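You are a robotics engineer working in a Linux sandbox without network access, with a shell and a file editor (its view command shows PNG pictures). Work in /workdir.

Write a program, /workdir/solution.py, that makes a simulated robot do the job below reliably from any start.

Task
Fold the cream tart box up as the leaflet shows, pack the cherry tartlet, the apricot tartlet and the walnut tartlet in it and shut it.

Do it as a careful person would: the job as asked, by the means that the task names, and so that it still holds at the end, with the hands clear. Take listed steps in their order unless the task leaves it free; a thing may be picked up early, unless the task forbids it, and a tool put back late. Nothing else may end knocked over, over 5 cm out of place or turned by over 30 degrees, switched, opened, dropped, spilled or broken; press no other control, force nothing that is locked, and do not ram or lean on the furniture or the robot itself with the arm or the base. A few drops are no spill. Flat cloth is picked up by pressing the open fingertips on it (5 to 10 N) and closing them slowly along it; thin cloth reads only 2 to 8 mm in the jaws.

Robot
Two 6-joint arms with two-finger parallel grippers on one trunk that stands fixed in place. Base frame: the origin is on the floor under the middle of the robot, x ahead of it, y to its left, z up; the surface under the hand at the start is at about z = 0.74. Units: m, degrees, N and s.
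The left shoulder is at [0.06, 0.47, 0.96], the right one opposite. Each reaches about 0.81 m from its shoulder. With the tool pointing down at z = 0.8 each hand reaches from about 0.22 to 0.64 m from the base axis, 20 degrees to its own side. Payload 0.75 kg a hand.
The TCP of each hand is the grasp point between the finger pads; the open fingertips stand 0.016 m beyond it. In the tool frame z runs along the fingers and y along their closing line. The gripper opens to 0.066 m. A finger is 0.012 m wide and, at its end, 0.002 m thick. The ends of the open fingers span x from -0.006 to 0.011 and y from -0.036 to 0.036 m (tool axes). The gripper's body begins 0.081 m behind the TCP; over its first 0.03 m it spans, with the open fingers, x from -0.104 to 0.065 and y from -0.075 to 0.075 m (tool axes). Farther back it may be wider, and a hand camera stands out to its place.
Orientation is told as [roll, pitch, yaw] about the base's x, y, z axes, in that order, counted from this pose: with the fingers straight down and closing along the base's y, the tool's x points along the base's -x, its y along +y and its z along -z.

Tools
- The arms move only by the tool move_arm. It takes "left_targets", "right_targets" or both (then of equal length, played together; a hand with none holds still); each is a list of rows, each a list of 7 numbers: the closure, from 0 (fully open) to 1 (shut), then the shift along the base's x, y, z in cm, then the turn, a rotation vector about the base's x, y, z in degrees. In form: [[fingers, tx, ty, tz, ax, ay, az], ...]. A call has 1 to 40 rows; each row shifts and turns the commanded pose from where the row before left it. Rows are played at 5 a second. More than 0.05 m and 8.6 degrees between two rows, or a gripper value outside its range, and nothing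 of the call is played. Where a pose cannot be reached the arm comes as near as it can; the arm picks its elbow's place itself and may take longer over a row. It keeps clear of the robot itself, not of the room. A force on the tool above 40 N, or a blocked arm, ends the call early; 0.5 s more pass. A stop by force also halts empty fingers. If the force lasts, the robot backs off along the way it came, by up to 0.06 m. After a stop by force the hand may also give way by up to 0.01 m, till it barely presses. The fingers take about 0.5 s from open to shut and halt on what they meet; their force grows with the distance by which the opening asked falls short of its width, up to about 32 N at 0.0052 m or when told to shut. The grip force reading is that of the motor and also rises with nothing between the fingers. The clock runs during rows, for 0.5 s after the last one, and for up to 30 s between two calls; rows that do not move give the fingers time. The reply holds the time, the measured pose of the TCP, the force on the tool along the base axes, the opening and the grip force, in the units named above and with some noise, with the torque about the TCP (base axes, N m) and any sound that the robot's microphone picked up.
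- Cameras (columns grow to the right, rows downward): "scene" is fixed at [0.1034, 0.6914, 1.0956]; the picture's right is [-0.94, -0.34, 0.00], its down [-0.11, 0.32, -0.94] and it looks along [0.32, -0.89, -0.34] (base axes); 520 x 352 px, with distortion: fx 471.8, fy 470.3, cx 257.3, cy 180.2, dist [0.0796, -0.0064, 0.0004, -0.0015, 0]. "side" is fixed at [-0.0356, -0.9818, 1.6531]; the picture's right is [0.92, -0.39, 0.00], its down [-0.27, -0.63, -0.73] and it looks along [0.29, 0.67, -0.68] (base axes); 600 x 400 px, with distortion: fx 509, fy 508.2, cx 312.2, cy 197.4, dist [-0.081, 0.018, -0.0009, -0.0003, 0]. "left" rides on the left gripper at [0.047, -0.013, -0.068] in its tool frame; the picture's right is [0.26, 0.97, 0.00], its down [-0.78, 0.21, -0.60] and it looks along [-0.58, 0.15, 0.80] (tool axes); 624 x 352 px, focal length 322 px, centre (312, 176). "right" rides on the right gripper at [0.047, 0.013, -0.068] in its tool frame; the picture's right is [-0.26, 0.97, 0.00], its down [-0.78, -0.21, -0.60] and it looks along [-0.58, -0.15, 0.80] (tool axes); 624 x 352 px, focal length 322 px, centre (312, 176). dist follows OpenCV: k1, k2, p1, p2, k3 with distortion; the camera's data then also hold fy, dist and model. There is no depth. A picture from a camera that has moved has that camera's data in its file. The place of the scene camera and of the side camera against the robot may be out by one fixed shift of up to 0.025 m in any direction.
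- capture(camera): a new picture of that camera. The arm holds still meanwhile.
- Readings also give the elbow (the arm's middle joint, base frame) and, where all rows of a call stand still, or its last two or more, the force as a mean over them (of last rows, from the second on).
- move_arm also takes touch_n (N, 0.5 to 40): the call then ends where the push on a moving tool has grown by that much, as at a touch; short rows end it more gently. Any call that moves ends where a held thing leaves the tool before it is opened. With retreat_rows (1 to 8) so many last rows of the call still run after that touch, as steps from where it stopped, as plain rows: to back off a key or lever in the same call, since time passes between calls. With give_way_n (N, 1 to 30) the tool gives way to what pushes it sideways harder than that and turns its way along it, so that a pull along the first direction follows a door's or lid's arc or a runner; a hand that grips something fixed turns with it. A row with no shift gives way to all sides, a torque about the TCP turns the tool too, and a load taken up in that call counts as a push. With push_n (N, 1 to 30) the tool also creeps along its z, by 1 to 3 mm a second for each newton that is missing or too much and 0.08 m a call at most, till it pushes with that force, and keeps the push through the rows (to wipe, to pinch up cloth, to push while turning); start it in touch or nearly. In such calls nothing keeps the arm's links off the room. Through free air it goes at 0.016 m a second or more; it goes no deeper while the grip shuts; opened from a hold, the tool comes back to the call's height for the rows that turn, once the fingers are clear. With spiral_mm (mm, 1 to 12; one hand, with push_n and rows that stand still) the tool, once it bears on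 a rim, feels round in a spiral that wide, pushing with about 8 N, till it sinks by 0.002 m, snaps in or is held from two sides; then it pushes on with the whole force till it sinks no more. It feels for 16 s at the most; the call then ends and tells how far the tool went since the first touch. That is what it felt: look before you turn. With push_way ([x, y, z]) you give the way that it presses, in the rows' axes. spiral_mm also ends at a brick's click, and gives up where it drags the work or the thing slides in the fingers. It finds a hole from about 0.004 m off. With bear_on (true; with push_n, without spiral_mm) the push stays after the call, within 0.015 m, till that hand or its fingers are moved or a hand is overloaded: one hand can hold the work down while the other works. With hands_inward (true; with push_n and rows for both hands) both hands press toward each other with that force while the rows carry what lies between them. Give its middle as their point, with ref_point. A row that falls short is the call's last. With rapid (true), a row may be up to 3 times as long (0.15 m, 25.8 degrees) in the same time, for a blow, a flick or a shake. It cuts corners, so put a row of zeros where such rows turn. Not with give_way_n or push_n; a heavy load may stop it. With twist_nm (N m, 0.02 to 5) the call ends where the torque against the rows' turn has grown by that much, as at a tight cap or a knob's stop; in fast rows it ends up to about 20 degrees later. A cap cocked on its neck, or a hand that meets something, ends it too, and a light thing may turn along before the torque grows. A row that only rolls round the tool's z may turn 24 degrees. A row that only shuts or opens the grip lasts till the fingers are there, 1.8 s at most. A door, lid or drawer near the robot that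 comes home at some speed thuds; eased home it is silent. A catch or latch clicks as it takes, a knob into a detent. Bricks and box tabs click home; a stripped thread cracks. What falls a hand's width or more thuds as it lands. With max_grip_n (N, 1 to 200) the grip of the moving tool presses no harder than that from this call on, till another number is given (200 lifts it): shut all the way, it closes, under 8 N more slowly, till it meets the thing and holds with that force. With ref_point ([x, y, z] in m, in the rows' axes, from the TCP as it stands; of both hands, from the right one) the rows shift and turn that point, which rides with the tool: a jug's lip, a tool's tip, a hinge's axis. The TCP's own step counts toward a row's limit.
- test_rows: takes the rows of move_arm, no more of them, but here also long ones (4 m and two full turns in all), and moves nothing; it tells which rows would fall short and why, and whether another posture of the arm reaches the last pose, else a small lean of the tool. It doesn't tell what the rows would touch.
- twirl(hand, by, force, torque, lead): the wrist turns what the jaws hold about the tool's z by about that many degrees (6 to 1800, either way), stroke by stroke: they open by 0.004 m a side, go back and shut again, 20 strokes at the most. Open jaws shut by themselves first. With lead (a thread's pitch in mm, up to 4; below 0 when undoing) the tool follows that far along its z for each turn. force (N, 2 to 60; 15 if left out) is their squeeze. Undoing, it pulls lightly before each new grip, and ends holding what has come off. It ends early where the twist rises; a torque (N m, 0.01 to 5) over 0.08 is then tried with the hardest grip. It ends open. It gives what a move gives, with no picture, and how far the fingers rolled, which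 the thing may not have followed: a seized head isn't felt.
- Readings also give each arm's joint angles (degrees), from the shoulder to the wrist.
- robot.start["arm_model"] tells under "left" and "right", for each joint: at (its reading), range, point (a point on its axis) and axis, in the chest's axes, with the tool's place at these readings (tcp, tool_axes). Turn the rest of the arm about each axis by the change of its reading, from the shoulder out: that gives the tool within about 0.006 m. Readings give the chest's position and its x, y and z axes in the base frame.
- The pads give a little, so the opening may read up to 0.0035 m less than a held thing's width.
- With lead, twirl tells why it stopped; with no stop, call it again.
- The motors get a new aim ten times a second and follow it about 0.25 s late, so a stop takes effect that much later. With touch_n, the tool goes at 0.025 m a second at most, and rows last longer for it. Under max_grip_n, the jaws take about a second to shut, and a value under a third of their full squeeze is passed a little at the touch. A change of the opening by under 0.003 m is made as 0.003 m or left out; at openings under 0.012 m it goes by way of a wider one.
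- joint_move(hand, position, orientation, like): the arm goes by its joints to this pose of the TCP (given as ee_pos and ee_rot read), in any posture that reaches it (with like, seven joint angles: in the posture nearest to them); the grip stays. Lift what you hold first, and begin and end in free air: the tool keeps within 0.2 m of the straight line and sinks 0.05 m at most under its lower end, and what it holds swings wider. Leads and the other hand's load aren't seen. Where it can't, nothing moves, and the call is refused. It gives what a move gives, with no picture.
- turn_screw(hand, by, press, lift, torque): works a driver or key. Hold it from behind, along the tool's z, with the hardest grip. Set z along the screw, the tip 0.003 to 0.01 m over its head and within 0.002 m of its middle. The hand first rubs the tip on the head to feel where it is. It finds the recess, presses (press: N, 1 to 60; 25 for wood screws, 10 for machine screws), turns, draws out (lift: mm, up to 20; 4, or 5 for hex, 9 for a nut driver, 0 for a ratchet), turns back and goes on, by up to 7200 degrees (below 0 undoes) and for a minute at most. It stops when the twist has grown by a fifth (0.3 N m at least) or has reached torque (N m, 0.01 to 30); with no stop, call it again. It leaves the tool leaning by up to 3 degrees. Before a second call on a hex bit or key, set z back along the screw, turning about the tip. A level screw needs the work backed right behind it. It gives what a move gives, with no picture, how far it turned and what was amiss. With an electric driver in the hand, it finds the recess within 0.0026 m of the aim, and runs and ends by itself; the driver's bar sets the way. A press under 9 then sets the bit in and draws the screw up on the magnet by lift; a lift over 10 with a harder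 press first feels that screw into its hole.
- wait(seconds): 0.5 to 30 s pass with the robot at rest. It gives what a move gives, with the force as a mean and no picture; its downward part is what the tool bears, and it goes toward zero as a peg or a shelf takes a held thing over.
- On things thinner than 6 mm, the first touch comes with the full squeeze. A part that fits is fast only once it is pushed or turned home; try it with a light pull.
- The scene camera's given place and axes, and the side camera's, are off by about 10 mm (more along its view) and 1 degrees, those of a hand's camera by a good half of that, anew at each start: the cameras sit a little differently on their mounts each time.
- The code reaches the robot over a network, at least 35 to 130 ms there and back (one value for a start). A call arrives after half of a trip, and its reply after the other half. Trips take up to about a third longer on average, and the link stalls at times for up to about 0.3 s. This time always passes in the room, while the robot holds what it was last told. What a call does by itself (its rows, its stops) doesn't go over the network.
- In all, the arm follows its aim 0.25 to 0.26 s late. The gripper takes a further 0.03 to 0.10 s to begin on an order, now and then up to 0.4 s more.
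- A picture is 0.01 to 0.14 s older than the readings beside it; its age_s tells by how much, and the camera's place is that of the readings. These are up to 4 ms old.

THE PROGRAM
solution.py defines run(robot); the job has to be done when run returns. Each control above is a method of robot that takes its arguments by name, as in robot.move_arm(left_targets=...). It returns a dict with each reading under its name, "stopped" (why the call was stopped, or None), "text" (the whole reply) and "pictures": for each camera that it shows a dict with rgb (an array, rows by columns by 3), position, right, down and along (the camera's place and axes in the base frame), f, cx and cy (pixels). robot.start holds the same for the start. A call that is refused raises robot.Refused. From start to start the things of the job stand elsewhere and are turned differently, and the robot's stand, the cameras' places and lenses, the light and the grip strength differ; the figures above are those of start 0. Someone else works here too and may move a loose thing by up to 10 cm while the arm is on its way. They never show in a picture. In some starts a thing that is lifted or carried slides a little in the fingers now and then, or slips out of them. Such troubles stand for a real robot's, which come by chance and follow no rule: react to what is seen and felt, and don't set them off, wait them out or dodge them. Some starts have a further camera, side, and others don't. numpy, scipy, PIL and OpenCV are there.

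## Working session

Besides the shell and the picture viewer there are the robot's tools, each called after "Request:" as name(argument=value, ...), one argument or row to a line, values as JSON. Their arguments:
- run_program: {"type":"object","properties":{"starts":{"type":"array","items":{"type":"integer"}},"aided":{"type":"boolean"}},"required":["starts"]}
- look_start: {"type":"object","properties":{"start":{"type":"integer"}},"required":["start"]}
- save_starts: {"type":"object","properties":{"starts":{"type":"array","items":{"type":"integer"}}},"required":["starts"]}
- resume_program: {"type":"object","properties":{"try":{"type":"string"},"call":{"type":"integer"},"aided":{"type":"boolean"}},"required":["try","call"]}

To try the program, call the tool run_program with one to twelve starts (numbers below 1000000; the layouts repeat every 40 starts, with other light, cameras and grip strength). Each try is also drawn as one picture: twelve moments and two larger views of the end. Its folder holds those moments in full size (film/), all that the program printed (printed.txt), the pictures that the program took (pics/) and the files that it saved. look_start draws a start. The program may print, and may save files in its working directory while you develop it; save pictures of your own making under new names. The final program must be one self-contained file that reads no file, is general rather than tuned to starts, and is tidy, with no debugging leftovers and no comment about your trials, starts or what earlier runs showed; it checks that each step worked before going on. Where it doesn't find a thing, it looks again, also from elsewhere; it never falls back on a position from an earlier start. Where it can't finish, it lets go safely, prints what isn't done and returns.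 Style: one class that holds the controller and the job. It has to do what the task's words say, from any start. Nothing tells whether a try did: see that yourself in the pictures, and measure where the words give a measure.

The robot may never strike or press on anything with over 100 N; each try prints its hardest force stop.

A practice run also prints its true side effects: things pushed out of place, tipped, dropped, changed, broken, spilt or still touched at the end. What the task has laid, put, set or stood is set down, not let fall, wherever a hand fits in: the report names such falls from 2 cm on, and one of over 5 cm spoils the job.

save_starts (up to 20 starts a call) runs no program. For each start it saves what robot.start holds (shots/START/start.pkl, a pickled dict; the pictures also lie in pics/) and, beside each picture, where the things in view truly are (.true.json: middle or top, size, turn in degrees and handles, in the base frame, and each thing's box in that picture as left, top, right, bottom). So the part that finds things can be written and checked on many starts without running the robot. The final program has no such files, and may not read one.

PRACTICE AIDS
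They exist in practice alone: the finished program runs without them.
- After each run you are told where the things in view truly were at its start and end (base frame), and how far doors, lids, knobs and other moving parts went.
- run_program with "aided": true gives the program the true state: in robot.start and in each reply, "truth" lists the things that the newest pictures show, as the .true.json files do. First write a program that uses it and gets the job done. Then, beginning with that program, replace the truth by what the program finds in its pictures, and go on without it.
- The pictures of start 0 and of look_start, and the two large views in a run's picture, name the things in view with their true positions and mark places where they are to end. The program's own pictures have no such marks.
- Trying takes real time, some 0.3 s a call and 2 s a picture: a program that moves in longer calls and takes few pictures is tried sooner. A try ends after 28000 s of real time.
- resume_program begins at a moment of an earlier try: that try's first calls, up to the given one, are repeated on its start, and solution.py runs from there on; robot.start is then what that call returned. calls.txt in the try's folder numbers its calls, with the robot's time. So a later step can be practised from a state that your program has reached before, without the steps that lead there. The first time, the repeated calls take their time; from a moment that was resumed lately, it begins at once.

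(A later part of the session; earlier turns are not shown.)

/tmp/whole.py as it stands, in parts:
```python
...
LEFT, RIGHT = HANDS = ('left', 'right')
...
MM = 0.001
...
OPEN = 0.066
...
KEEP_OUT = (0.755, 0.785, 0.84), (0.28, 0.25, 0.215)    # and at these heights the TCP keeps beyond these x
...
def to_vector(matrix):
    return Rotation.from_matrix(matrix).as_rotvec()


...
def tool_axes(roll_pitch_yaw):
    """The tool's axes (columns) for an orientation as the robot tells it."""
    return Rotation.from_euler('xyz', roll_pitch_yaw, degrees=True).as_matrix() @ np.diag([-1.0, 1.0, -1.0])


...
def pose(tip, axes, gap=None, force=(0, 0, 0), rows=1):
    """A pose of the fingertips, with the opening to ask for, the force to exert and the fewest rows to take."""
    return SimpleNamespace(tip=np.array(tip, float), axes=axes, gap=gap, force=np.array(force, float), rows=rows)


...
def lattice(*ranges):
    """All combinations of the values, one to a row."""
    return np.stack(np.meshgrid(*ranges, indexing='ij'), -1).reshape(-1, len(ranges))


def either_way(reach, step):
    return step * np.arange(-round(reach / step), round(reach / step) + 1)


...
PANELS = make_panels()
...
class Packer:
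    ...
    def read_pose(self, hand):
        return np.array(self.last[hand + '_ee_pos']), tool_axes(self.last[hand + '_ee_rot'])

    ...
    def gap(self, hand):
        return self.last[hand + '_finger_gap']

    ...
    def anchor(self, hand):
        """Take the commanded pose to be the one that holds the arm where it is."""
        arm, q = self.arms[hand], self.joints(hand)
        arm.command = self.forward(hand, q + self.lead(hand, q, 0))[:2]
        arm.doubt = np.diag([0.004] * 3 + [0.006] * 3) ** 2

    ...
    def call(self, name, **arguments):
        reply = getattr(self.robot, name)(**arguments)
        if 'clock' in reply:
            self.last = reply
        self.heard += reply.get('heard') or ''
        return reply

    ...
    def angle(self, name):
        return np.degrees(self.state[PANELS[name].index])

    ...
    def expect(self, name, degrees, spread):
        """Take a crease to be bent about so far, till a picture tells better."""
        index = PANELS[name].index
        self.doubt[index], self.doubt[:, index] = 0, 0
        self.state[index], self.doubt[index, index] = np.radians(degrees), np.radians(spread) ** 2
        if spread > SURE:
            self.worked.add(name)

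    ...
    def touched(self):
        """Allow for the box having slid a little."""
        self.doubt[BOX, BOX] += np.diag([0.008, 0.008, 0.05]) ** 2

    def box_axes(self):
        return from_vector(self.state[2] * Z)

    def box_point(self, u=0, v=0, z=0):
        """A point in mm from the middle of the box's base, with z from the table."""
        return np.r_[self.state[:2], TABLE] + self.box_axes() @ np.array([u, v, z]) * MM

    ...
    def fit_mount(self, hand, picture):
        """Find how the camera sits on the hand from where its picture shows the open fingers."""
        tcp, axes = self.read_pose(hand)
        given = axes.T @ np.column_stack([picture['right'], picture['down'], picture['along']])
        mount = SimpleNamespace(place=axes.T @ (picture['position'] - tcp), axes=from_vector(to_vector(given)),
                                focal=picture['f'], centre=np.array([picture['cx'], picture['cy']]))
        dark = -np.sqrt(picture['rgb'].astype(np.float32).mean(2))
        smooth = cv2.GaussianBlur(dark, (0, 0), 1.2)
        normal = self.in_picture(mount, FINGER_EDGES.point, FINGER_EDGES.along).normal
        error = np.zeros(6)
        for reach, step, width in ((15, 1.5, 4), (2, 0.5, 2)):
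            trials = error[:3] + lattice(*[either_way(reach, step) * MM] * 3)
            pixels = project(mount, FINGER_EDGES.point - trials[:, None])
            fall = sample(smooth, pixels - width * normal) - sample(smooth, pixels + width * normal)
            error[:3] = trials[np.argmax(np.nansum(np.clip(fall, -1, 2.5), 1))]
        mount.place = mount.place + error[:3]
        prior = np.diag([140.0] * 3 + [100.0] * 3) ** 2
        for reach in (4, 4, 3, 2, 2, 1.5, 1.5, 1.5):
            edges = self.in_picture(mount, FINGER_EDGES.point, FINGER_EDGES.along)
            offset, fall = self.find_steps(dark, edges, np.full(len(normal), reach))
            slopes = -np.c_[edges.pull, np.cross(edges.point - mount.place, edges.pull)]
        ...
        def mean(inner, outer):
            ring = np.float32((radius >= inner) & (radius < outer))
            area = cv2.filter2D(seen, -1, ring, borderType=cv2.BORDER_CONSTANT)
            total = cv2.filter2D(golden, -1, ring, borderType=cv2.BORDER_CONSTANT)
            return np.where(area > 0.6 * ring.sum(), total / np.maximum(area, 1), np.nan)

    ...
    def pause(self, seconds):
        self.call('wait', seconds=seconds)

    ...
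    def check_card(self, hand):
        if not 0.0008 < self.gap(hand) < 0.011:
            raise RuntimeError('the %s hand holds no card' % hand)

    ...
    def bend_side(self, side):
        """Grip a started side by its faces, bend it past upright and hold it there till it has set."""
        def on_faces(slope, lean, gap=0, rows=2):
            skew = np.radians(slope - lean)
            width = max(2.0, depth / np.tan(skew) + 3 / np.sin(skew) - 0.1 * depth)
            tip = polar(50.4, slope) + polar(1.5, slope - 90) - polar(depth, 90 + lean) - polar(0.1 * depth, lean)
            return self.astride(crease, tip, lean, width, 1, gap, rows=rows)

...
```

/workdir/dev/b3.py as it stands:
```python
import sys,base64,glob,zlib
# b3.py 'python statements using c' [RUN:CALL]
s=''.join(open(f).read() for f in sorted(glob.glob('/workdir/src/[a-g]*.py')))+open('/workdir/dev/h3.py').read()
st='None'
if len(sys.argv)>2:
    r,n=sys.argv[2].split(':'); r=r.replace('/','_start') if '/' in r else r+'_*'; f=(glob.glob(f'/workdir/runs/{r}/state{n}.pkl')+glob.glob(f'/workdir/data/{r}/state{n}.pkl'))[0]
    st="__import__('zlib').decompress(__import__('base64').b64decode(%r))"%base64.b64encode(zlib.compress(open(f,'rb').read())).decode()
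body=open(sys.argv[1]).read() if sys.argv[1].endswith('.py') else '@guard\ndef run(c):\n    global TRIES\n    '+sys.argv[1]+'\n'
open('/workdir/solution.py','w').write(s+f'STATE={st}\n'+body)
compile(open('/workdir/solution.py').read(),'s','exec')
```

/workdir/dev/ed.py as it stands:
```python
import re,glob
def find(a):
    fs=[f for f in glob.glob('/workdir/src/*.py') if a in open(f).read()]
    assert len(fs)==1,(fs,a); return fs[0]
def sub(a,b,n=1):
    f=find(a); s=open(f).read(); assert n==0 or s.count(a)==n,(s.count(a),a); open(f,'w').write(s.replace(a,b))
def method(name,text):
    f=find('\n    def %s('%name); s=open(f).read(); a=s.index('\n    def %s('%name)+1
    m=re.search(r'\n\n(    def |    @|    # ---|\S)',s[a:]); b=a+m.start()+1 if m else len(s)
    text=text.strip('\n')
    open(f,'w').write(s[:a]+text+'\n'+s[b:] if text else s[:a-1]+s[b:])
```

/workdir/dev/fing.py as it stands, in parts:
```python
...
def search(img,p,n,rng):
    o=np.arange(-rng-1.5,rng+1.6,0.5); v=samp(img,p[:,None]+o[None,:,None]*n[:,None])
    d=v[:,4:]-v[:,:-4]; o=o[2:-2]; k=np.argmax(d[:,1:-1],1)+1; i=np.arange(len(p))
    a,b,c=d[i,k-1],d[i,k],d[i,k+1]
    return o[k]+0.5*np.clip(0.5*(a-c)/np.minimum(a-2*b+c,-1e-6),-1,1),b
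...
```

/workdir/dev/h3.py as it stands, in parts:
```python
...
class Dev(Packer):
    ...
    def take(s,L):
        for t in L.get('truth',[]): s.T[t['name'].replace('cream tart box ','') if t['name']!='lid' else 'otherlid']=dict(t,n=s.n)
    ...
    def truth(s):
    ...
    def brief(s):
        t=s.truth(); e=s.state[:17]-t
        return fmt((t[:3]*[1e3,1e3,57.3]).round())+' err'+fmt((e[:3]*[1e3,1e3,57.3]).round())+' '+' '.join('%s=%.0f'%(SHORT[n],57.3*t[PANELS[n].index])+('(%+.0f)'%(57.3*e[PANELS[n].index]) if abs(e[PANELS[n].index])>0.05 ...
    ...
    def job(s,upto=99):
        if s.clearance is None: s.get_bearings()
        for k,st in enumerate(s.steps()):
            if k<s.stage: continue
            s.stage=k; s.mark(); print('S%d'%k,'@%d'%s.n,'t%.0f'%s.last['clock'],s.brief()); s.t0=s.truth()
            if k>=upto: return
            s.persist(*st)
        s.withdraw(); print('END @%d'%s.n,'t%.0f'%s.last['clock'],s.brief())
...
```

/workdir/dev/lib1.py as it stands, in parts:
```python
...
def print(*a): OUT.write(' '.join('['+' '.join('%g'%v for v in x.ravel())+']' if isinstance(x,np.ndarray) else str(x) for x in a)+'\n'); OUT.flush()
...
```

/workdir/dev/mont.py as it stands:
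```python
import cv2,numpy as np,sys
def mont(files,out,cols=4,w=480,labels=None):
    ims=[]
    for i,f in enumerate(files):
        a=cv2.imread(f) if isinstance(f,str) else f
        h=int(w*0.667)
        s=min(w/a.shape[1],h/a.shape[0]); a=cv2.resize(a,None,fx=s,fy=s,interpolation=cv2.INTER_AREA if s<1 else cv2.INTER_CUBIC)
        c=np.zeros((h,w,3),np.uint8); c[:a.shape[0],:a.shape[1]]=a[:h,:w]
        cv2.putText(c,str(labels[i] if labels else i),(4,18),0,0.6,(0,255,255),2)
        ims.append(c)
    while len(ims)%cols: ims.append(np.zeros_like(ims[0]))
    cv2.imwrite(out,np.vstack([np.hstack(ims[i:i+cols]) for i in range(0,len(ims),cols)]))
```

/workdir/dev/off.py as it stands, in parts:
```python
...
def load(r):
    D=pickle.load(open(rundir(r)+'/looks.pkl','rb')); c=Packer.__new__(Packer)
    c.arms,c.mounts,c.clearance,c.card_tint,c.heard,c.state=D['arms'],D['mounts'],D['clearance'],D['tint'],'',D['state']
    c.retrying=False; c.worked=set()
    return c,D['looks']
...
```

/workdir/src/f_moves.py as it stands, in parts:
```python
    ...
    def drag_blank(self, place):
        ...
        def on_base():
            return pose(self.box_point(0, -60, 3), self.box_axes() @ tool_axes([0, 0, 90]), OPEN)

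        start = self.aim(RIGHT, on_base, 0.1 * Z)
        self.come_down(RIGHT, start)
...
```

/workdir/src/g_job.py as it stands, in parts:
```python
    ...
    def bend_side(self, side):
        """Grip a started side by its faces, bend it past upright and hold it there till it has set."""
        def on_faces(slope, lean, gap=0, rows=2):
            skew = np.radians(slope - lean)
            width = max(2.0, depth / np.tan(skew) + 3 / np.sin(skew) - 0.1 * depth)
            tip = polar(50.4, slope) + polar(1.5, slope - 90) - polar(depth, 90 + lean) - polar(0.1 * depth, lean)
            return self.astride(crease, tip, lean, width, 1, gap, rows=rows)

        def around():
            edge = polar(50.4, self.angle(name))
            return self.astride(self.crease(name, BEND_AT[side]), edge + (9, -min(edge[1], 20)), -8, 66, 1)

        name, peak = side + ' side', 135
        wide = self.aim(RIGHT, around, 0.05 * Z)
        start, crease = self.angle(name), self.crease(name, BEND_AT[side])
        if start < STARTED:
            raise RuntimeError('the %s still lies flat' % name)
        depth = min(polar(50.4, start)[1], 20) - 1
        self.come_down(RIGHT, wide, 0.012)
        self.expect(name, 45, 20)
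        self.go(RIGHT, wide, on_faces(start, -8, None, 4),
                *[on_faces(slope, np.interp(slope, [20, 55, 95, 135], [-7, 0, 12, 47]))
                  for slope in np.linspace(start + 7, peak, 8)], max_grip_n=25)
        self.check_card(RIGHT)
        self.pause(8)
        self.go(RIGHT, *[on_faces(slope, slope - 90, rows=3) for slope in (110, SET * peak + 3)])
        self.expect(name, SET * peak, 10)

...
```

```bash
cd /workdir && PYTHONPATH=dev python3 - <<'E'
from ed import *
sub("""        for reach, step, width in ((15, 1.5, 4), (2, 0.5, 2)):
            trials = error[:3] + lattice(*[either_way(reach, step) * MM] * 3)
""","""        for reach, step, width in ((22.5, 1.5, 4), (2, 0.5, 2)):
            trials = error[:3] + lattice(*[either_way(reach, step) * MM] * 3) * (1, 1, 1.5) @ mount.axes.T
""")
E
cat > dev/g2.py <<'E'
exec(open('/workdir/dev/off.py').read())
import re
c,K=load('101/244'); nom={}
for k in K:
    h=k['h']; c.last=k['last']; p=k['last']['pictures'][h]; tcp,ax=c.read_pose(h)
    nom[h]=dict(position=ax.T@(p['position']-tcp),right=ax.T@p['right'],down=ax.T@p['down'],along=ax.T@p['along'])
c.read_pose=lambda h:(np.zeros(3),np.eye(3))
runs={}
for r in sorted(glob.glob('/workdir/runs/*_start*')):
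    if int(r.split('/')[-1][:3])>=71 and len(glob.glob(r+'/pics/00[345]_right.png')) and re.search(r'start(\d+)$',r): runs[int(re.search(r'start(\d+)$',r)[1])]=r
def fit(h,rgb,j):
    c.fit_mount(h,dict(j,**nom[h],rgb=rgb)); m=c.mounts[h]; ga=np.column_stack([nom[h][k] for k in('right','down','along')])
    return np.r_[ga.T@(m.place-nom[h]['position'])*1e3,np.degrees(to_vector(m.axes@ga.T))]
A=[]
for s,r in sorted(runs.items()):
    for h in HANDS:
        fs=sorted(glob.glob(r+f'/pics/*_{h}.png'))[:4]; j=json.load(open(fs[0][:-3]+'json')); I=[cv2.imread(f)[...,::-1] for f in fs]
        ref=fit(h,np.max(I,0),j); E=[fit(h,i,j)-ref for i in (I[0],I[1],np.max(I[:2],0))]
        d=[np.linalg.norm(e[:3]) for e in E]; A.append(np.r_[ref,d])
        if max(d[1:])>0.8 or np.abs(ref[:3]).max()>13: print(s,h,ref.round(1),np.round(d,1),flush=True)
A=np.array(A); print(len(A),A.mean(0),A.std(0),np.abs(A).max(0),sep='\n')
E
time python3 dev/g2.py
```

```text
224 left [ 4.4  6.8 17.4 -0.5  0.3 -0.2] [7.7 0.3 0. ]
230 right [ -5.4  -8.2 -13.8  -0.1   0.3   0.2] [0.2 0.3 0.2]
237 right [-2.7  0.1 13.5 -0.  -0.2  0.5] [0.1 0.1 0.1]
72
[ 1.192 -1.238 -0.044 -0.061 -0.001  0.028  0.464  0.166  0.085]
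[3.466 3.706 6.729 0.292 0.235 0.326 1.686 0.086 0.056]
[ 8.057  9.591 17.402  0.864  0.598  1.144 12.502  0.414  0.233]
real	0m46.272s
user	0m40.588s
sys	0m9.125s
```

```bash
cd /workdir && cat > dev/g3.py <<'E'
@guard
def run(c):
    c.last=c.robot.start; c.T={}; c.take(c.last)
    for h in HANDS:
        c.arms[h].aim=None; c.anchor(h); c.arms[h].closure=0
    c.call('capture',camera='right')
    c.state[:17]=c.truth(); print(c.brief(), c.truth()[PANELS['far side'].index]*57.3); c.touched(); c.expect('far side',18,5)
    go=c.go
    def split(hand,*way,**o):
        if len(way)==10:
            for w in way: go(hand,w,**o); print(c.n,c.brief(),c.gap(hand))
        else: go(hand,*way,**o)
    c.go=split
    c.bend_side('far')
E
python3 dev/b3.py dev/g3.py 101/244:52
```

```text
(no output)
```

Request:
resume_program(
  try="100_start244",
  call=44,
  aided=true,
)

```text
start 244: the program crashed; ended at 111 s after 17 calls; force stops 0; side effects: none; picture: runs/102_start244/film.png
truly, at the start (base frame, m): cream tart box middle [0.335, -0.226, 0.741], turned -178.0 degrees; cherry tartlet middle [0.405, 0.057, 0.754], turned -30.0 degrees; cream tart box inside top [0.335, -0.228, 0.743], turned -178.0 degrees; apricot tartlet middle [0.449, 0.126, 0.754], turned 10.0 degrees; walnut tartlet middle [0.493, 0.196, 0.754], turned 50.0 degrees; black baking tray middle [0.449, 0.126, 0.746], turned -30.0 degrees; cream tart box front wall middle [0.331, -0.109, 0.741], turned to -0.0 degrees (shut 90.0, open 0.0); cream tart box left side middle [0.457, -0.222, 0.741], turned to 0.0 degrees (shut 90.0, open 0.0); cream tart box wall top middle [0.33, -0.081, 0.741], turned to -0.0 degrees (shut 90.0, open 0.0); cream tart box left front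 ear middle [0.453, -0.105, 0.741], turned to -0.0 degrees (shut 90.0, open 0.0); cream tart box inner wall middle [0.329, -0.053, 0.741], turned to 0.0 degrees (shut 90.0, open 0.0); cream tart box back wall middle [0.339, -0.343, 0.741], turned to -0.0 degrees (shut 90.0, open 0.0); cream tart box right side middle [0.212, -0.23, 0.741], turned to 0.0 degrees (shut 90.0, open 0.0); cream tart box right front ear middle [0.208, -0.113, 0.741], turned to -0.0 degrees (shut 90.0, open 0.0); cream tart box left back ear middle [0.461, -0.338, 0.741], turned to 0.0 degrees (shut 90.0, open 0.0); tart box leaflet middle [0.64, -0.326, 0.873], turned -101.0 degrees
truly, at the end (base frame, m): cream tart box middle [0.208, -0.188, 0.742], turned 178.0 degrees; cherry tartlet middle [0.405, 0.057, 0.754], turned -30.0 degrees; cream tart box inside top [0.208, -0.19, 0.743], turned 178.0 degrees; apricot tartlet middle [0.449, 0.126, 0.754], turned 10.0 degrees; walnut tartlet middle [0.493, 0.196, 0.754], turned 50.0 degrees; cream tart box left side middle [0.326, -0.193, 0.755], turned to 32.8 degrees (shut 90.0, open 0.0); cream tart box left back ear middle [0.321, -0.309, 0.755], turned to 1.1 degrees (shut 90.0, open 0.0); cream tart box back wall middle [0.203, -0.305, 0.742], turned to -0.0 degrees (shut 90.0, open 0.0); cream tart box left front ear middle [0.33, -0.075, 0.755], turned to 1.0 degrees (shut 90.0, open 0.0); cream tart box left lid wing middle [0.311, -0.424, 0.742], turned to 0.4 degrees (shut 90.0, open 0.0); cream tart box front wall middle [0.212, -0.071, 0.742], turned to 0.0 degrees (shut 90.0, open 0.0); cream tart box wall top middle [0.213, -0.043, 0.742], turned to -0.0 degrees (shut 90.0, open 0.0); cream tart box lid middle [0.199, -0.416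, 0.742], turned to 0.0 degrees (shut 90.0, open 0.0); cream tart box inner wall middle [0.214, -0.015, 0.742], turned to 0.0 degrees (shut 90.0, open 0.0); cream tart box right side middle [0.085, -0.183, 0.742], turned to 0.6 degrees (shut 90.0, open 0.0); cream tart box right back ear middle [0.081, -0.3, 0.742], turned to 0.5 degrees (shut 90.0, open 0.0)
truly, parts that move: cream tart box front wall turns from 90 (shut) to 0 (open) degrees: -0 at the start, -0 to 0.2 on the way, 0 at the end; cream tart box left side turns from 90 (shut) to 0 (open) degrees: 0 at the start, 0 to 72.1 on the way, 32.8 at the end; cream tart box wall top turns from 90 (shut) to 0 (open) degrees: -0 at the start, -0 to -0 on the way, -0 at the end; cream tart box left front ear turns from 90 (shut) to 0 (open) degrees: -0 at the start, -0 to 1.1 on the way, 1 at the end; cream tart box inner wall turns from 90 (shut) to 0 (open) degrees: 0 at the start, 0 to 0 on the way, 0 at the end; cream tart box back wall turns from 90 (shut) to 0 (open) degrees: -0 at the start, -2.7 to 0.1 on the way, -0 at the end; cream tart box right side turns from 90 (shut) to 0 (open) degrees: 0 at the start, 0 to 0.8 on the way, 0.6 at the end; cream tart box right front ear turns from 90 (shut) to 0 (open) degrees: -0 at the start, -0 to 0.1 on the way, 0.1 at the end
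Traceback (most recent call last):
  File "solution.py", line 1686, in run
    c.save()
    ~~~~~~^^
  File "solution.py", line 1671, in save
    pickle.dump(dict(looks=s.looks,arms=s.arms,mounts=s.mounts,clearance=s.clearance,tint=s.card_tint,state=s.state),open('looks.pkl','wb')); s.mark()
                                                                                                                                              ~~~~~~^^
  File "solution.py", line 1641, in mark
    pickle.dump(d,open(f'state{s.n}.pkl','wb'))
    ~~~~~~~~~~~^^^^^^^^^^^^^^^^^^^^^^^^^^^^^^^^
AttributeError: Can't get local object 'run.<locals>.split'
```

```bash
cd /workdir && cat runs/102_*/full.txt | cut -c1-150
```

```text
[270 -184 1] err[0 0 0] fs=12 ffe=1 fbe=1 11.500847106016634
54 split r [119 -54 49] e [-2 -4 -7] F [0 2 2] g 66.1 | [0 0 0]  fs=12 fbe=1 
55 LOOK r  113/114 [-1.9 2.4 0.3] fs+3~2
56 split r [123 -53 18] e [0 -3 0] F [2 0 1] g 66.1 | [2 -2 0]   
57 settle r [123 -48 19] e [0 2 1] F [-4 -3 1] g 66.1 | [2 -2 0]   
58 split r [120 -51 6] e [-3 -1 0] F [-1 0 5] g 65.7 | [2 -2 0]   
58 [270 -184 1] err[-2 2 0] fs=12(+34) ffe=1 fbe=1 0.0657
59 split r [126 -48 5] e [-1 2 1] F [-5 -3 2] g 35.0 | [-4 -1 0]   
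59 [264 -183 2] err[4 1 0] fs=12(+33) ffe=1 fbe=1 0.035
60 split r [129 -48 14] e [-1 2 5] F [3 2 3] g 18.2 | [-3 -1 0]  fs=23 
60 [265 -183 2] err[3 1 0] fs=23(+22) ffe=1 fbe=1 0.0182
61 split r [127 -48 21] e [-1 2 1] F [5 2 0] g 13.3 | [-3 -1 0]  fs=34 
61 [265 -183 2] err[3 1 0] fs=34(+11) ffe=1 fbe=1 0.0133
62 split r [120 -50 30] e [-2 0 0] F [4 2 -3] g 12.2 | [-7 -2 0] 1 fs=39 
62 [261 -184 1] err[7 2 0] fs=39(+6) ffe=1 fbe=1 0.0122
63 split r [111 -49 37] e [-1 1 1] F [3 3 -2] g 11.8 | [-15 -1 -1] 2 fs=43 
63 [253 -183 1] err[15 1 1] fs=43 ffe=1 fbe=1 0.0118
64 split r [99 -50 40] e [-2 0 0] F [4 3 -2] g 11.8 | [-24 -1 -1] 3 fs=48 
64 [244 -183 1] err[24 1 1] fs=48(-3) ffe=1 fbe=1 0.0118
65 split r [86 -49 40] e [-3 1 1] F [4 4 -2] g 11.4 | [-31 0 -1] 1 fs=59 
65 [237 -182 1] err[31 0 1] fs=59(-14) ffe=1 fbe=1 0.0114
66 split r [79 -52 39] e [1 -2 4] F [-1 -2 11] g 11.4 | [-29 -1 -2]  fs=72 
66 [239 -183 0] err[29 1 2] fs=72(-27) ffe=1 fbe=1 0.0114
  ! 67 stopped in row 3 (right hand): the held thing left the tool; the commanded pose is now the  
69 split r [69 -52 27] e [-1 -2 -1] F [2 0 2] g 0.0 | [-60 -5 -4]  fs=33 
69 [208 -188 -2] err[60 6 4] fs=33(+12) ffe=1 fbe=1 0.0
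GAVE UP 69 the right hand holds no card [208 -188 -2] err[60 6 4] fs=33(+12) ffe=1 fbe=1
```

```bash
cd /workdir && python3 - <<'E'
import cv2,numpy as np,glob
p='runs/100_start294/'
f=sorted(glob.glob(p+'pics/*.png')); print([x.split('/')[-1][:5] for x in f])
a=[cv2.imread(x) for x in f[-6:]]
m=np.vstack([np.hstack(a[:3]),np.hstack(a[3:])])
cv2.imwrite('/tmp/m.png',np.uint8(255*(m/255.)**0.8))
E
tail -42 runs/100_start294/calls.txt | tr '\n' ';'
```

```text
['000_l', '000_r', '000_s', '000_s', '003_r', '006_r', '008_r', '011_r', '015_l', '017_l', '020_l', '024_r', '030_r', '033_r', '053_r', '064_r', '067_r', '086_r', '097_r', '099_l', '109_r', '118_r', '129_r', '132_l', '138_r', '148_r', '159_r', '162_r', '168_l', '180_l', '184_r', '190_r', '194_r', '200_r', '202_l', '214_r', '216_r', '222_l', '240_l', '243_r', '249_r', '251_r', '257_l', '276_l', '279_l', '286_l', '291_r', '299_l', '307_r', '310_r', '318_r', '320_r', '329_r', '331_r', '340_r', '344_l', '346_l', '353_l', '361_l', '363_l', '365_l', '371_l', '377_l', '379_l', '381_l', '383_l', '385_l', '387_l', '394_l', '401_l', '403_l', '428_r', '431_r', '434_r', '436_r', '438_r']
345 838.9 s move_arm;346 840.3 s move_arm;347 841.5 s move_arm;348 842.7 s move_arm;349 846.3 s move_arm;350 846.3 s capture;351 854.9 s move_arm;352 854.9 s capture;353 857.0 s move_arm;354 858.4 s move_arm;355 864.8 s move_arm;356 866.4 s move_arm;357 873.4 s move_arm;358 876.4 s move_arm;359 878.1 s move_arm;360 881.5 s move_arm;361 883.1 s move_arm;362 884.7 s move_arm;363 886.3 s move_arm;364 887.9 s move_arm;365 889.5 s move_arm;366 891.2 s move_arm;367 892.5 s move_arm;368 893.9 s move_arm;369 895.3 s move_arm;370 896.7 s move_arm;371 905.3 s wait;372 907.5 s move_arm;373 908.9 s move_arm;374 913.0 s move_arm;375 920.0 s move_arm;376 920.1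 s capture;377 925.5 s move_arm;378 928.9 s move_arm;379 928.9 s capture;380 934.3 s move_arm;381 934.4 s capture;382 937.9 s move_arm;383 937.9 s capture;384 943.1 s move_arm;385 943.2 s capture;386 947.8 s move_arm;
```

View /tmp/m.png

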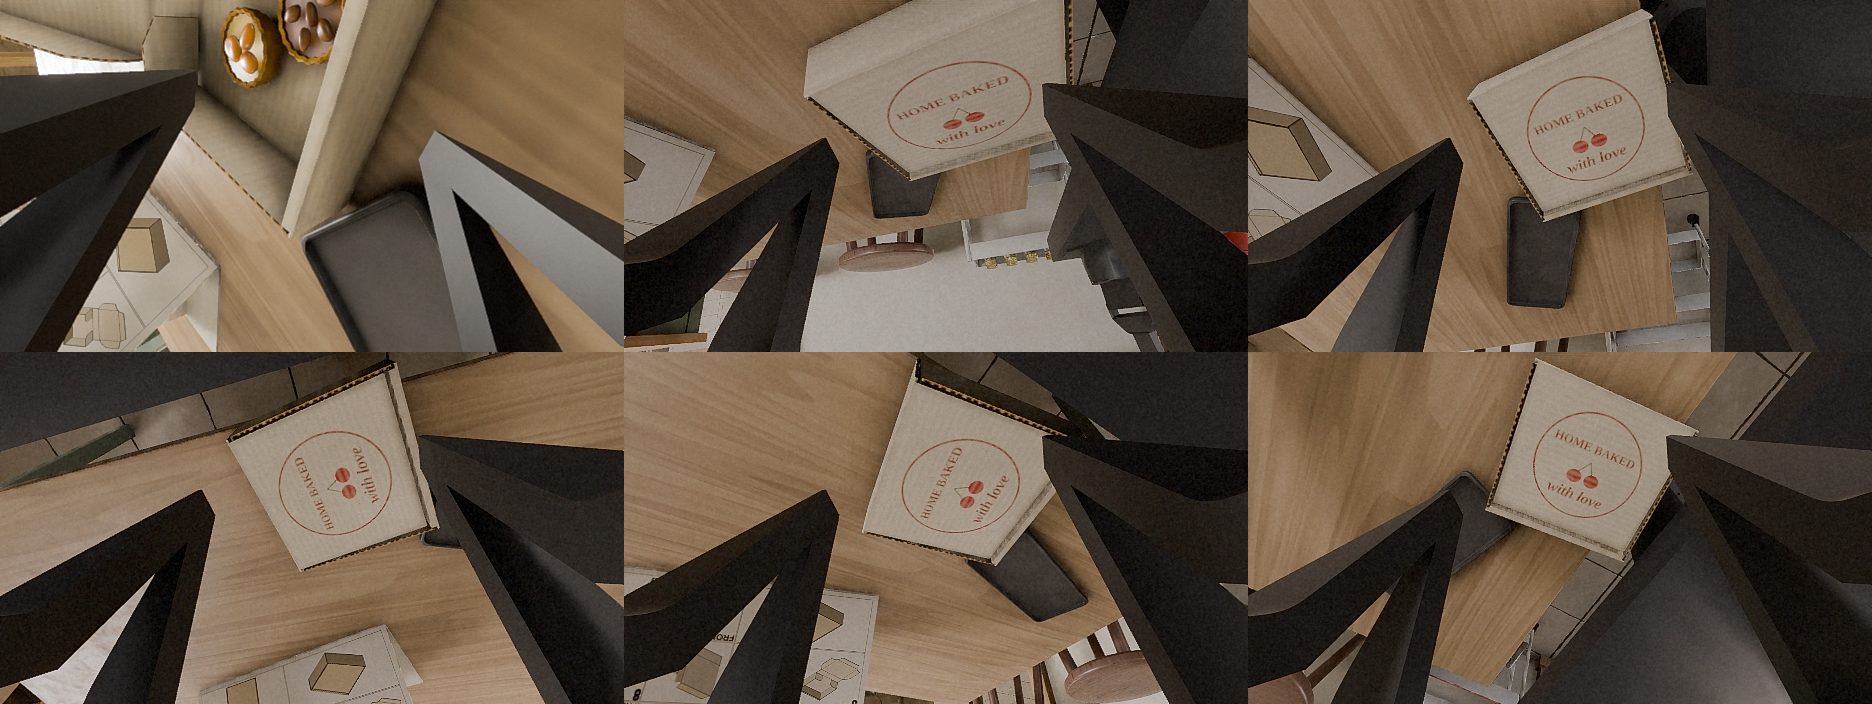

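```bash
cd /workdir && cat > dev/g4.py <<'E'
import glob,re,sys
for run in sys.argv[1:]:
  for f in sorted(glob.glob('/workdir/data/%s_start*/full.txt'%run)):
    L=[l.strip() for l in open(f)]
    i=0
    while i<len(L):
        if 'pinch_up' in L[i] and 'pinch_up' not in L[i-1] and '!' not in L[i-1]:
            j=i
            while j<len(L) and ('pinch_up' in L[j] or L[j].startswith('!')): j+=1
            P=[l for l in L[i:j] if 'pinch_up' in l]; V=[[list(map(float,x.split())) for x in re.findall(r'\[(.*?)\]',l)] for l in P]; G=[float(re.search(r' g (\S+)',l)[1]) for l in P]
            side='far' if V[0][0][0]>0 else 'near'; k='fs' if side=='far' else 'ns'
            A=[int(x) for l in L[i:j+1] for x in re.findall(' '+k+r'=(-?\d+)',l)]
            sq=next((n for n,g in enumerate(G) if g<46),len(G)-1)
            print(f.split('/')[3][:3],f.split('/')[3][9:],side,'SLIP' if any('slipped' in l for l in L[j:j+3]) else 'ok  ','n',sq,'ez',V[0][1][2],V[sq-1][1][2],V[sq][1][2],'Fz',V[0][2][2],V[sq-1][2][2],V[sq][2][2],'u',V[sq-1][0][0]-V[sq-1][3][0],'g',G[sq:sq+5],A)
            i=j
        i+=1
E
python3 dev/g4.py 090 097 098 101 | sort -k3,4
```

```text
090 114 far SLIP n 3 ez -1.0 0.0 -1.0 Fz 3.0 12.0 10.0 u 118.0 g [43.5, 43.5, 43.5, 40.2, 0.0] [5, 15, 17, 6]
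090 118 far SLIP n 5 ez 0.0 3.0 0.0 Fz 5.0 16.0 15.0 u 120.0 g [43.5, 0.0] [6, 14, 0]
097 254 far SLIP n 3 ez 0.0 1.0 -1.0 Fz 5.0 13.0 11.0 u 119.0 g [43.6, 43.6, 43.6, 43.6, 7.2] [6, 16, 27, 9]
098 254 far SLIP n 3 ez -1.0 0.0 0.0 Fz 6.0 15.0 15.0 u 118.0 g [43.2, 43.2, 0.0] [9, 0]
098 254 far SLIP n 3 ez 0.0 0.0 1.0 Fz 8.0 14.0 15.0 u 119.0 g [40.4, 40.4, 1.6] [9, 0]
098 254 far SLIP n 3 ez 1.0 0.0 1.0 Fz 6.0 13.0 13.0 u 119.0 g [37.6, 37.6] [9, 0]
090 105 far ok   n 3 ez -1.0 0.0 -1.0 Fz 6.0 11.0 11.0 u 116.0 g [43.7, 43.3, 43.3, 43.3, 43.3] [6, 16, 28, 35, 18]
090 106 far ok   n 3 ez 0.0 2.0 1.0 Fz 4.0 15.0 12.0 u 121.0 g [43.5, 43.5, 43.5, 43.5, 43.5] [6, 16, 29, 35, 19]
090 109 far ok   n 3 ez 0.0 1.0 0.0 Fz 5.0 14.0 12.0 u 119.0 g [43.7, 43.7, 43.5, 43.5, 43.3] [6, 16, 28, 34, 18]
090 112 far ok   n 3 ez 0.0 0.0 0.0 Fz 5.0 15.0 13.0 u 124.0 g [43.5, 43.5, 43.5, 43.5, 43.3] [6, 16, 29, 36, 19]
090 114 far ok   n 3 ez 0.0 0.0 -1.0 Fz 1.0 8.0 12.0 u 118.0 g [43.2, 43.2, 43.2, 43.2, 43.2] [11, 22, 34, 41, 22]
090 115 far ok   n 3 ez 0.0 0.0 -1.0 Fz 5.0 12.0 11.0 u 118.0 g [43.7, 43.6, 43.6, 43.4, 43.4] [5, 16, 29, 35, 18]
090 118 far ok   n 3 ez 0.0 1.0 0.0 Fz 5.0 14.0 12.0 u 121.0 g [43.7, 43.5, 43.5, 43.5, 43.2] [5, 16, 28, 35, 18]
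090 119 far ok   n 3 ez 1.0 1.0 0.0 Fz 4.0 12.0 10.0 u 119.0 g [43.7, 43.7, 43.5, 43.5, 43.3] [5, 16, 29, 36, 19]
090 128 far ok   n 3 ez 0.0 1.0 0.0 Fz 10.0 14.0 14.0 u 115.0 g [43.7, 43.7, 43.7, 43.7, 43.3] [5, 16, 29, 35, 19]
090 143 far ok   n 3 ez -1.0 0.0 -1.0 Fz 3.0 15.0 11.0 u 119.0 g [43.7, 43.7, 43.4, 43.4, 43.4] [6, 16, 29, 36, 19]
097 109 far ok   n 3 ez 0.0 0.0 0.0 Fz 7.0 14.0 12.0 u 118.0 g [43.7, 43.7, 43.5, 43.5, 43.3] [6, 16, 28, 34, 18]
097 115 far ok   n 3 ez -1.0 0.0 -1.0 Fz 3.0 10.0 10.0 u 118.0 g [43.7, 43.4, 43.4, 43.4, 43.4] [5, 16, 28, 35, 18]
097 119 far ok   n 3 ez 1.0 1.0 0.0 Fz 2.0 13.0 10.0 u 118.0 g [43.7, 43.5, 43.5, 43.5, 43.3] [5, 16, 29, 36, 19]
097 254 far ok   n 3 ez 0.0 1.0 0.0 Fz 4.0 14.0 13.0 u 118.0 g [43.2, 43.2, 43.2, 43.2, 43.2] [10, 15, 26, 38, 45, 24]
098 109 far ok   n 3 ez 0.0 0.0 -1.0 Fz 7.0 15.0 13.0 u 118.0 g [43.7, 43.7, 43.5, 43.5, 43.3] [6, 16, 28, 34, 18]
098 115 far ok   n 3 ez -1.0 0.0 -1.0 Fz 7.0 11.0 10.0 u 119.0 g [43.7, 43.4, 43.4, 43.4, 43.4] [5, 15, 29, 35, 18]
098 119 far ok   n 3 ez 0.0 1.0 0.0 Fz 8.0 14.0 15.0 u 118.0 g [43.7, 43.5, 43.5, 43.5, 43.3] [6, 16, 29, 36, 19]
098 254 far ok   n 3 ez 0.0 0.0 0.0 Fz 6.0 14.0 14.0 u 120.0 g [43.6, 43.6, 43.6, 43.6, 43.2] [6, 16, 29, 34, 13]
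101 230 far ok   n 0 ez 8.0 0.0 8.0 Fz 20.0 2.0 20.0 u 110.0 g [44.8, 47.9, 48.2, 48.6, 48.4] [8, 0]
101 230 far ok   n 0 ez 8.0 9.0 8.0 Fz 18.0 21.0 18.0 u 135.0 g [45.5, 48.1, 48.4, 48.8, 48.8] []
101 231 far ok   n 3 ez 1.0 -1.0 -1.0 Fz 2.0 11.0 11.0 u 117.0 g [43.5, 43.5, 43.5, 43.5, 43.3] [5, 16, 28, 34, 19, 17]
101 244 far ok   n 3 ez 0.0 0.0 -1.0 Fz 1.0 11.0 11.0 u 119.0 g [43.7, 43.3, 43.3, 43.3, 43.3] [6, 16, 29, 36, 19]
090 118 near SLIP n 3 ez -1.0 0.0 1.0 Fz 7.0 25.0 13.0 u -119.0 g [42.8, 42.8, 0.0] [8, 0]
090 128 near SLIP n 3 ez 1.0 0.0 1.0 Fz 2.0 22.0 10.0 u -124.0 g [36.3, 0.0] [2, 0]
097 254 near SLIP n 4 ez 0.0 1.0 1.0 Fz 10.0 22.0 13.0 u -124.0 g [42.4, 42.4, 0.0] [8, 0]
090 105 near ok   n 6 ez -1.0 2.0 1.0 Fz 6.0 26.0 27.0 u -123.0 g [44.1, 43.7, 32.7] [2, 9, 17, 34, 41, 16]
090 106 near ok   n 6 ez -1.0 2.0 1.0 Fz 7.0 26.0 28.0 u -119.0 g [43.8, 43.8, 33.1] [7, 15, 32, 39, 15]
090 109 near ok   n 3 ez 0.0 0.0 0.0 Fz 7.0 21.0 6.0 u -124.0 g [43.7, 43.5, 43.3, 43.2, 43.2] [6, 16, 34, 40, 9]
090 112 near ok   n 5 ez -1.0 1.0 1.0 Fz 2.0 26.0 26.0 u -116.0 g [45.7, 43.9, 43.7, 34.3] [7, 16, 32, 39, 15]
090 114 near ok   n 3 ez 1.0 1.0 0.0 Fz 2.0 20.0 7.0 u -123.0 g [43.8, 43.5, 43.5, 43.2, 43.2] [6, 16, 34, 41, 9]
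090 115 near ok   n 3 ez 1.0 0.0 0.0 Fz 6.0 24.0 7.0 u -128.0 g [43.6, 43.4, 43.3, 43.1, 43.1] [6, 16, 34, 41, 9]
090 118 near ok   n 3 ez -1.0 0.0 -1.0 Fz 1.0 20.0 7.0 u -118.0 g [43.7, 43.5, 43.2, 43.0, 43.0] [6, 16, 34, 41, 9]
090 119 near ok   n 3 ez -1.0 1.0 -1.0 Fz 5.0 21.0 5.0 u -121.0 g [43.7, 43.5, 43.3, 43.0, 43.0] [6, 16, 35, 41, 9]
090 128 near ok   n 3 ez -1.0 -1.0 -2.0 Fz 2.0 22.0 7.0 u -125.0 g [43.7, 43.7, 43.3, 43.3, 43.3] [6, 16, 34, 41, 9]
090 143 near ok   n 4 ez 1.0 1.0 2.0 Fz 5.0 13.0 26.0 u -122.0 g [44.7, 44.7, 43.7, 43.7, 33.0] [6, 14, 31, 37, 14]
097 109 near ok   n 6 ez 0.0 2.0 2.0 Fz 9.0 26.0 26.0 u -122.0 g [43.7, 43.7, 17.8] [6, 14, 30, 37, 14]
097 115 near ok   n 3 ez 0.0 0.0 0.0 Fz 1.0 22.0 6.0 u -127.0 g [43.6, 43.4, 43.3, 43.1, 43.1] [6, 17, 34, 41, 12]
097 119 near ok   n 1 ez 0.0 0.0 0.0 Fz 7.0 7.0 2.0 u -134.0 g [45.9, 45.9, 43.7, 43.5, 43.3] [7, 17, 34, 42, 11]
097 254 near ok   n 6 ez 1.0 2.0 2.0 Fz 9.0 27.0 29.0 u -123.0 g [43.6, 43.6, 18.0] [6, 14, 32, 38, 14]
098 109 near ok   n 4 ez 0.0 2.0 2.0 Fz 9.0 22.0 25.0 u -124.0 g [45.9, 45.7, 43.7, 43.9, 14.1] [6, 14, 30, 37, 12, 14]
098 115 near ok   n 3 ez 1.0 1.0 0.0 Fz 4.0 20.0 7.0 u -126.0 g [43.6, 43.4, 43.3, 43.1, 43.1] [6, 16, 34, 41, 14, 16]
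098 119 near ok   n 3 ez 0.0 1.0 -1.0 Fz 4.0 21.0 8.0 u -120.0 g [43.7, 43.5, 43.3, 43.0, 43.2] [6, 16, 34, 41, 11, 16]
098 254 near ok   n 3 ez 1.0 1.0 0.0 Fz 7.0 22.0 9.0 u -121.0 g [43.6, 43.6, 43.2, 43.2, 43.2] [6, 16, 34, 41, 10, 16]
```

```bash
cd /workdir && PYTHONPATH=dev python3 - <<'E'
from ed import *
sub("""        self.go(RIGHT, wide, on_faces(start, -8, None, 4),
                *[on_faces(slope, np.interp(slope, [20, 55, 95, 135], [-7, 0, 12, 47]))
                  for slope in np.linspace(start + 7, peak, 8)], max_grip_n=25)
        self.check_card(RIGHT)
""","""        way = [on_faces(slope, np.interp(slope, [20, 55, 95, 135], [-7, 0, 12, 47]))
               for slope in np.linspace(start + 7, peak, 8)]
        self.go(RIGHT, wide, on_faces(start, -8, None, 4), *way[:5], max_grip_n=25)
        if self.gap(RIGHT) > 0.008:
            self.pause(4)
            raise RuntimeError('the %s is caught aslant in the jaws' % name)
        self.check_card(RIGHT)
        self.go(RIGHT, *way[5:])
        self.check_card(RIGHT)
""")
sub("""            return pose(self.box_point(0, -60, 3), self.box_axes() @ tool_axes([0, 0, 90]), OPEN)

""","""            return pose(self.box_point(ahead, -60, 3), self.box_axes() @ tool_axes([0, 0, 90]), OPEN)

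        nearest = max(KEEP_OUT[1][0], self.table_edge + 0.05)
        ahead = np.clip((np.clip(self.state[0], nearest, 0.48) - self.state[0]) / MM, -55, 55)
""")
E
python3 - <<'E'
import cv2,numpy as np,glob
p='/workdir/runs/100_start294/'
a=[cv2.imread(p+'pics/'+x+'.png') for x in ('162_right','180_left','184_right','190_right','194_right','200_right')]
m=np.vstack([np.hstack(a[:3]),np.hstack(a[3:])])
cv2.imwrite('/tmp/m.png',np.uint8(255*(m/255.)**0.8))
E
awk '/capture/{n++} n>=26&&n<=30' runs/100_start294/calls.txt | tr '\n' ';'
cat > dev/g3.py <<'E'
@guard
def run(c):
    c.last=c.robot.start; c.T={}; c.take(c.last)
    for h in HANDS:
        c.arms[h].aim=None; c.anchor(h); c.arms[h].closure=0
    c.call('capture',camera='right')
    c.state[:17]=c.truth(); print(c.brief(), c.table_edge); c.touched(); c.expect('far side',max(18,c.angle('far side')),5)
    c.stage=0; c.job(1)
E
python3 dev/b3.py dev/g3.py 101/244:52
```

```text
145 364.3 s capture;146 370.9 s move_arm;147 374.5 s move_arm;148 374.6 s capture;149 376.4 s move_arm;150 378.2 s move_arm;151 380.4 s move_arm;152 384.0 s move_arm;153 387.4 s move_arm;154 387.5 s capture;155 391.0 s move_arm;156 394.8 s move_arm;157 394.9 s capture;158 396.5 s move_arm;159 398.3 s move_arm;160 399.7 s move_arm;161 401.5 s move_arm;162 405.3 s move_arm;163 405.4 s capture;164 408.9 s move_arm;
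```

View /tmp/m.png

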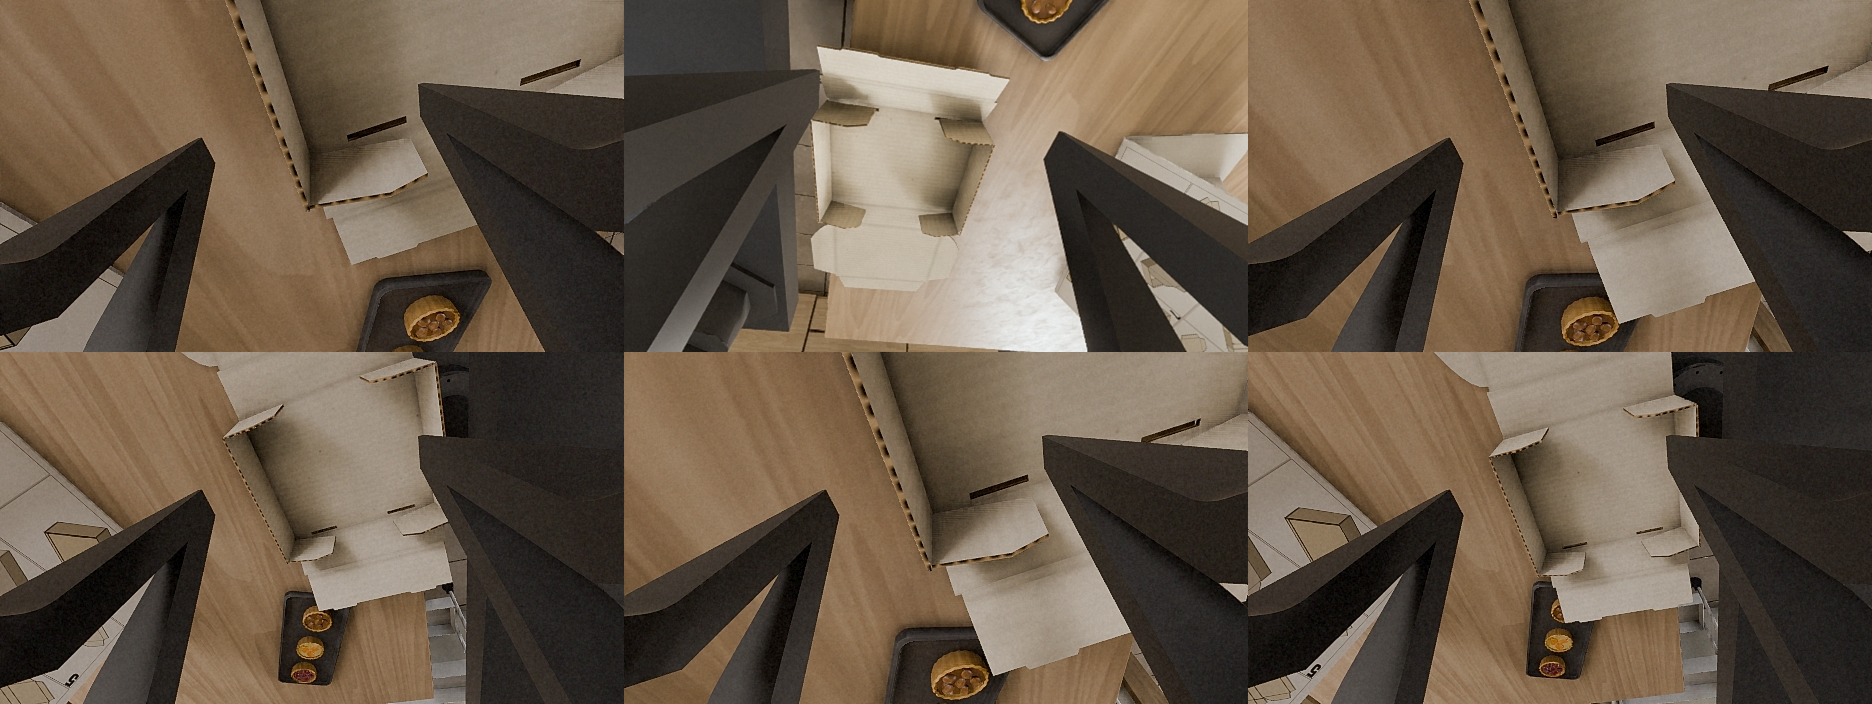

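Request:
resume_program(
  try="100_start244",
  call=44,
  aided=true,
)

```text
start 244: the program ran to its end; ended at 152 s after 23 calls; force stops 0; side effects: none; picture: runs/103_start244/film.png
truly, at the start (base frame, m): cream tart box middle [0.335, -0.226, 0.741], turned -178.0 degrees; cherry tartlet middle [0.405, 0.057, 0.754], turned -30.0 degrees; cream tart box inside top [0.335, -0.228, 0.743], turned -178.0 degrees; apricot tartlet middle [0.449, 0.126, 0.754], turned 10.0 degrees; walnut tartlet middle [0.493, 0.196, 0.754], turned 50.0 degrees; black baking tray middle [0.449, 0.126, 0.746], turned -30.0 degrees; cream tart box front wall middle [0.331, -0.109, 0.741], turned to -0.0 degrees (shut 90.0, open 0.0); cream tart box left side middle [0.457, -0.222, 0.741], turned to 0.0 degrees (shut 90.0, open 0.0); cream tart box wall top middle [0.33, -0.081, 0.741], turned to -0.0 degrees (shut 90.0, open 0.0); cream tart box left front ear middle [0.453, -0.105, 0.741], turned to -0.0 degrees (shut 90.0, open 0.0); cream tart box inner wall middle [0.329, -0.053, 0.741], turned to 0.0 degrees (shut 90.0, open 0.0); cream tart box back wall middle [0.339, -0.343, 0.741], turned to -0.0 degrees (shut 90.0, open 0.0); cream tart box right side middle [0.212, -0.23, 0.741], turned to 0.0 degrees (shut 90.0, open 0.0); cream tart box right front ear middle [0.208, -0.113, 0.741], turned to -0.0 degrees (shut 90.0, open 0.0); cream tart box left back ear middle [0.461, -0.338, 0.741], turned to 0.0 degrees (shut 90.0, open 0.0); tart box leaflet middle [0.64, -0.326, 0.873], turned -101.0 degrees
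truly, at the end (base frame, m): cream tart box middle [0.394, -0.23, 0.742], turned 170.0 degrees; cherry tartlet middle [0.405, 0.057, 0.754], turned -30.0 degrees; cream tart box inside top [0.393, -0.232, 0.743], turned 170.0 degrees; apricot tartlet middle [0.449, 0.126, 0.754], turned 10.0 degrees; walnut tartlet middle [0.493, 0.196, 0.754], turned 50.0 degrees; cream tart box left back ear middle [0.473, -0.363, 0.766], turned to -1.3 degrees (shut 90.0, open 0.0); cream tart box back wall middle [0.373, -0.345, 0.742], turned to 0.0 degrees (shut 90.0, open 0.0); cream tart box lid middle [0.352, -0.455, 0.741], turned to -0.0 degrees (shut 90.0, open 0.0); cream tart box left lid wing middle [0.462, -0.479, 0.742], turned to 0.4 degrees (shut 90.0, open 0.0); cream tart box left side middle [0.494, -0.249, 0.766], turned to 80.2 degrees (shut 90.0, open 0.0); cream tart box right back ear middle [0.252, -0.323, 0.742], turned to 0.4 degrees (shut 90.0, open 0.0); cream tart box right lid wing middle [0.241, -0.438, 0.742], turned to 0.5 degrees (shut 90.0, open 0.0); tart box leaflet middle [0.64, -0.326, 0.873], turned -101.0 degrees; cream tart box lid flap middle [0.333, -0.56, 0.742], turned to 0.2 degrees (shut 90.0, open 0.0); cream tart box right side middle [0.273, -0.208, 0.742], turned to 0.5 degrees (shut 90.0, open 0.0); black baking tray middle [0.449, 0.126, 0.746], turned -30.0 degrees
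truly, parts that move: cream tart box front wall turns from 90 (shut) to 0 (open) degrees: -0 at the start, -0 to 0.1 on the way, 0 at the end; cream tart box left side turns from 90 (shut) to 0 (open) degrees: 0 at the start, 0 to 136 on the way, 80.2 at the end; cream tart box wall top turns from 90 (shut) to 0 (open) degrees: -0 at the start, -0 to -0 on the way, -0 at the end; cream tart box left front ear turns from 90 (shut) to 0 (open) degrees: -0 at the start, -2.2 to 1.1 on the way, -1.3 at the end; cream tart box inner wall turns from 90 (shut) to 0 (open) degrees: 0 at the start, 0 to 0 on the way, 0 at the end; cream tart box back wall turns from 90 (shut) to 0 (open) degrees: -0 at the start, -0.1 to 0.1 on the way, 0 at the end; cream tart box right side turns from 90 (shut) to 0 (open) degrees: 0 at the start, 0 to 0.7 on the way, 0.5 at the end; cream tart box right front ear turns from 90 (shut) to 0 (open) degrees: -0 at the start, -0 to 0.1 on the way, 0.1 at the end
```

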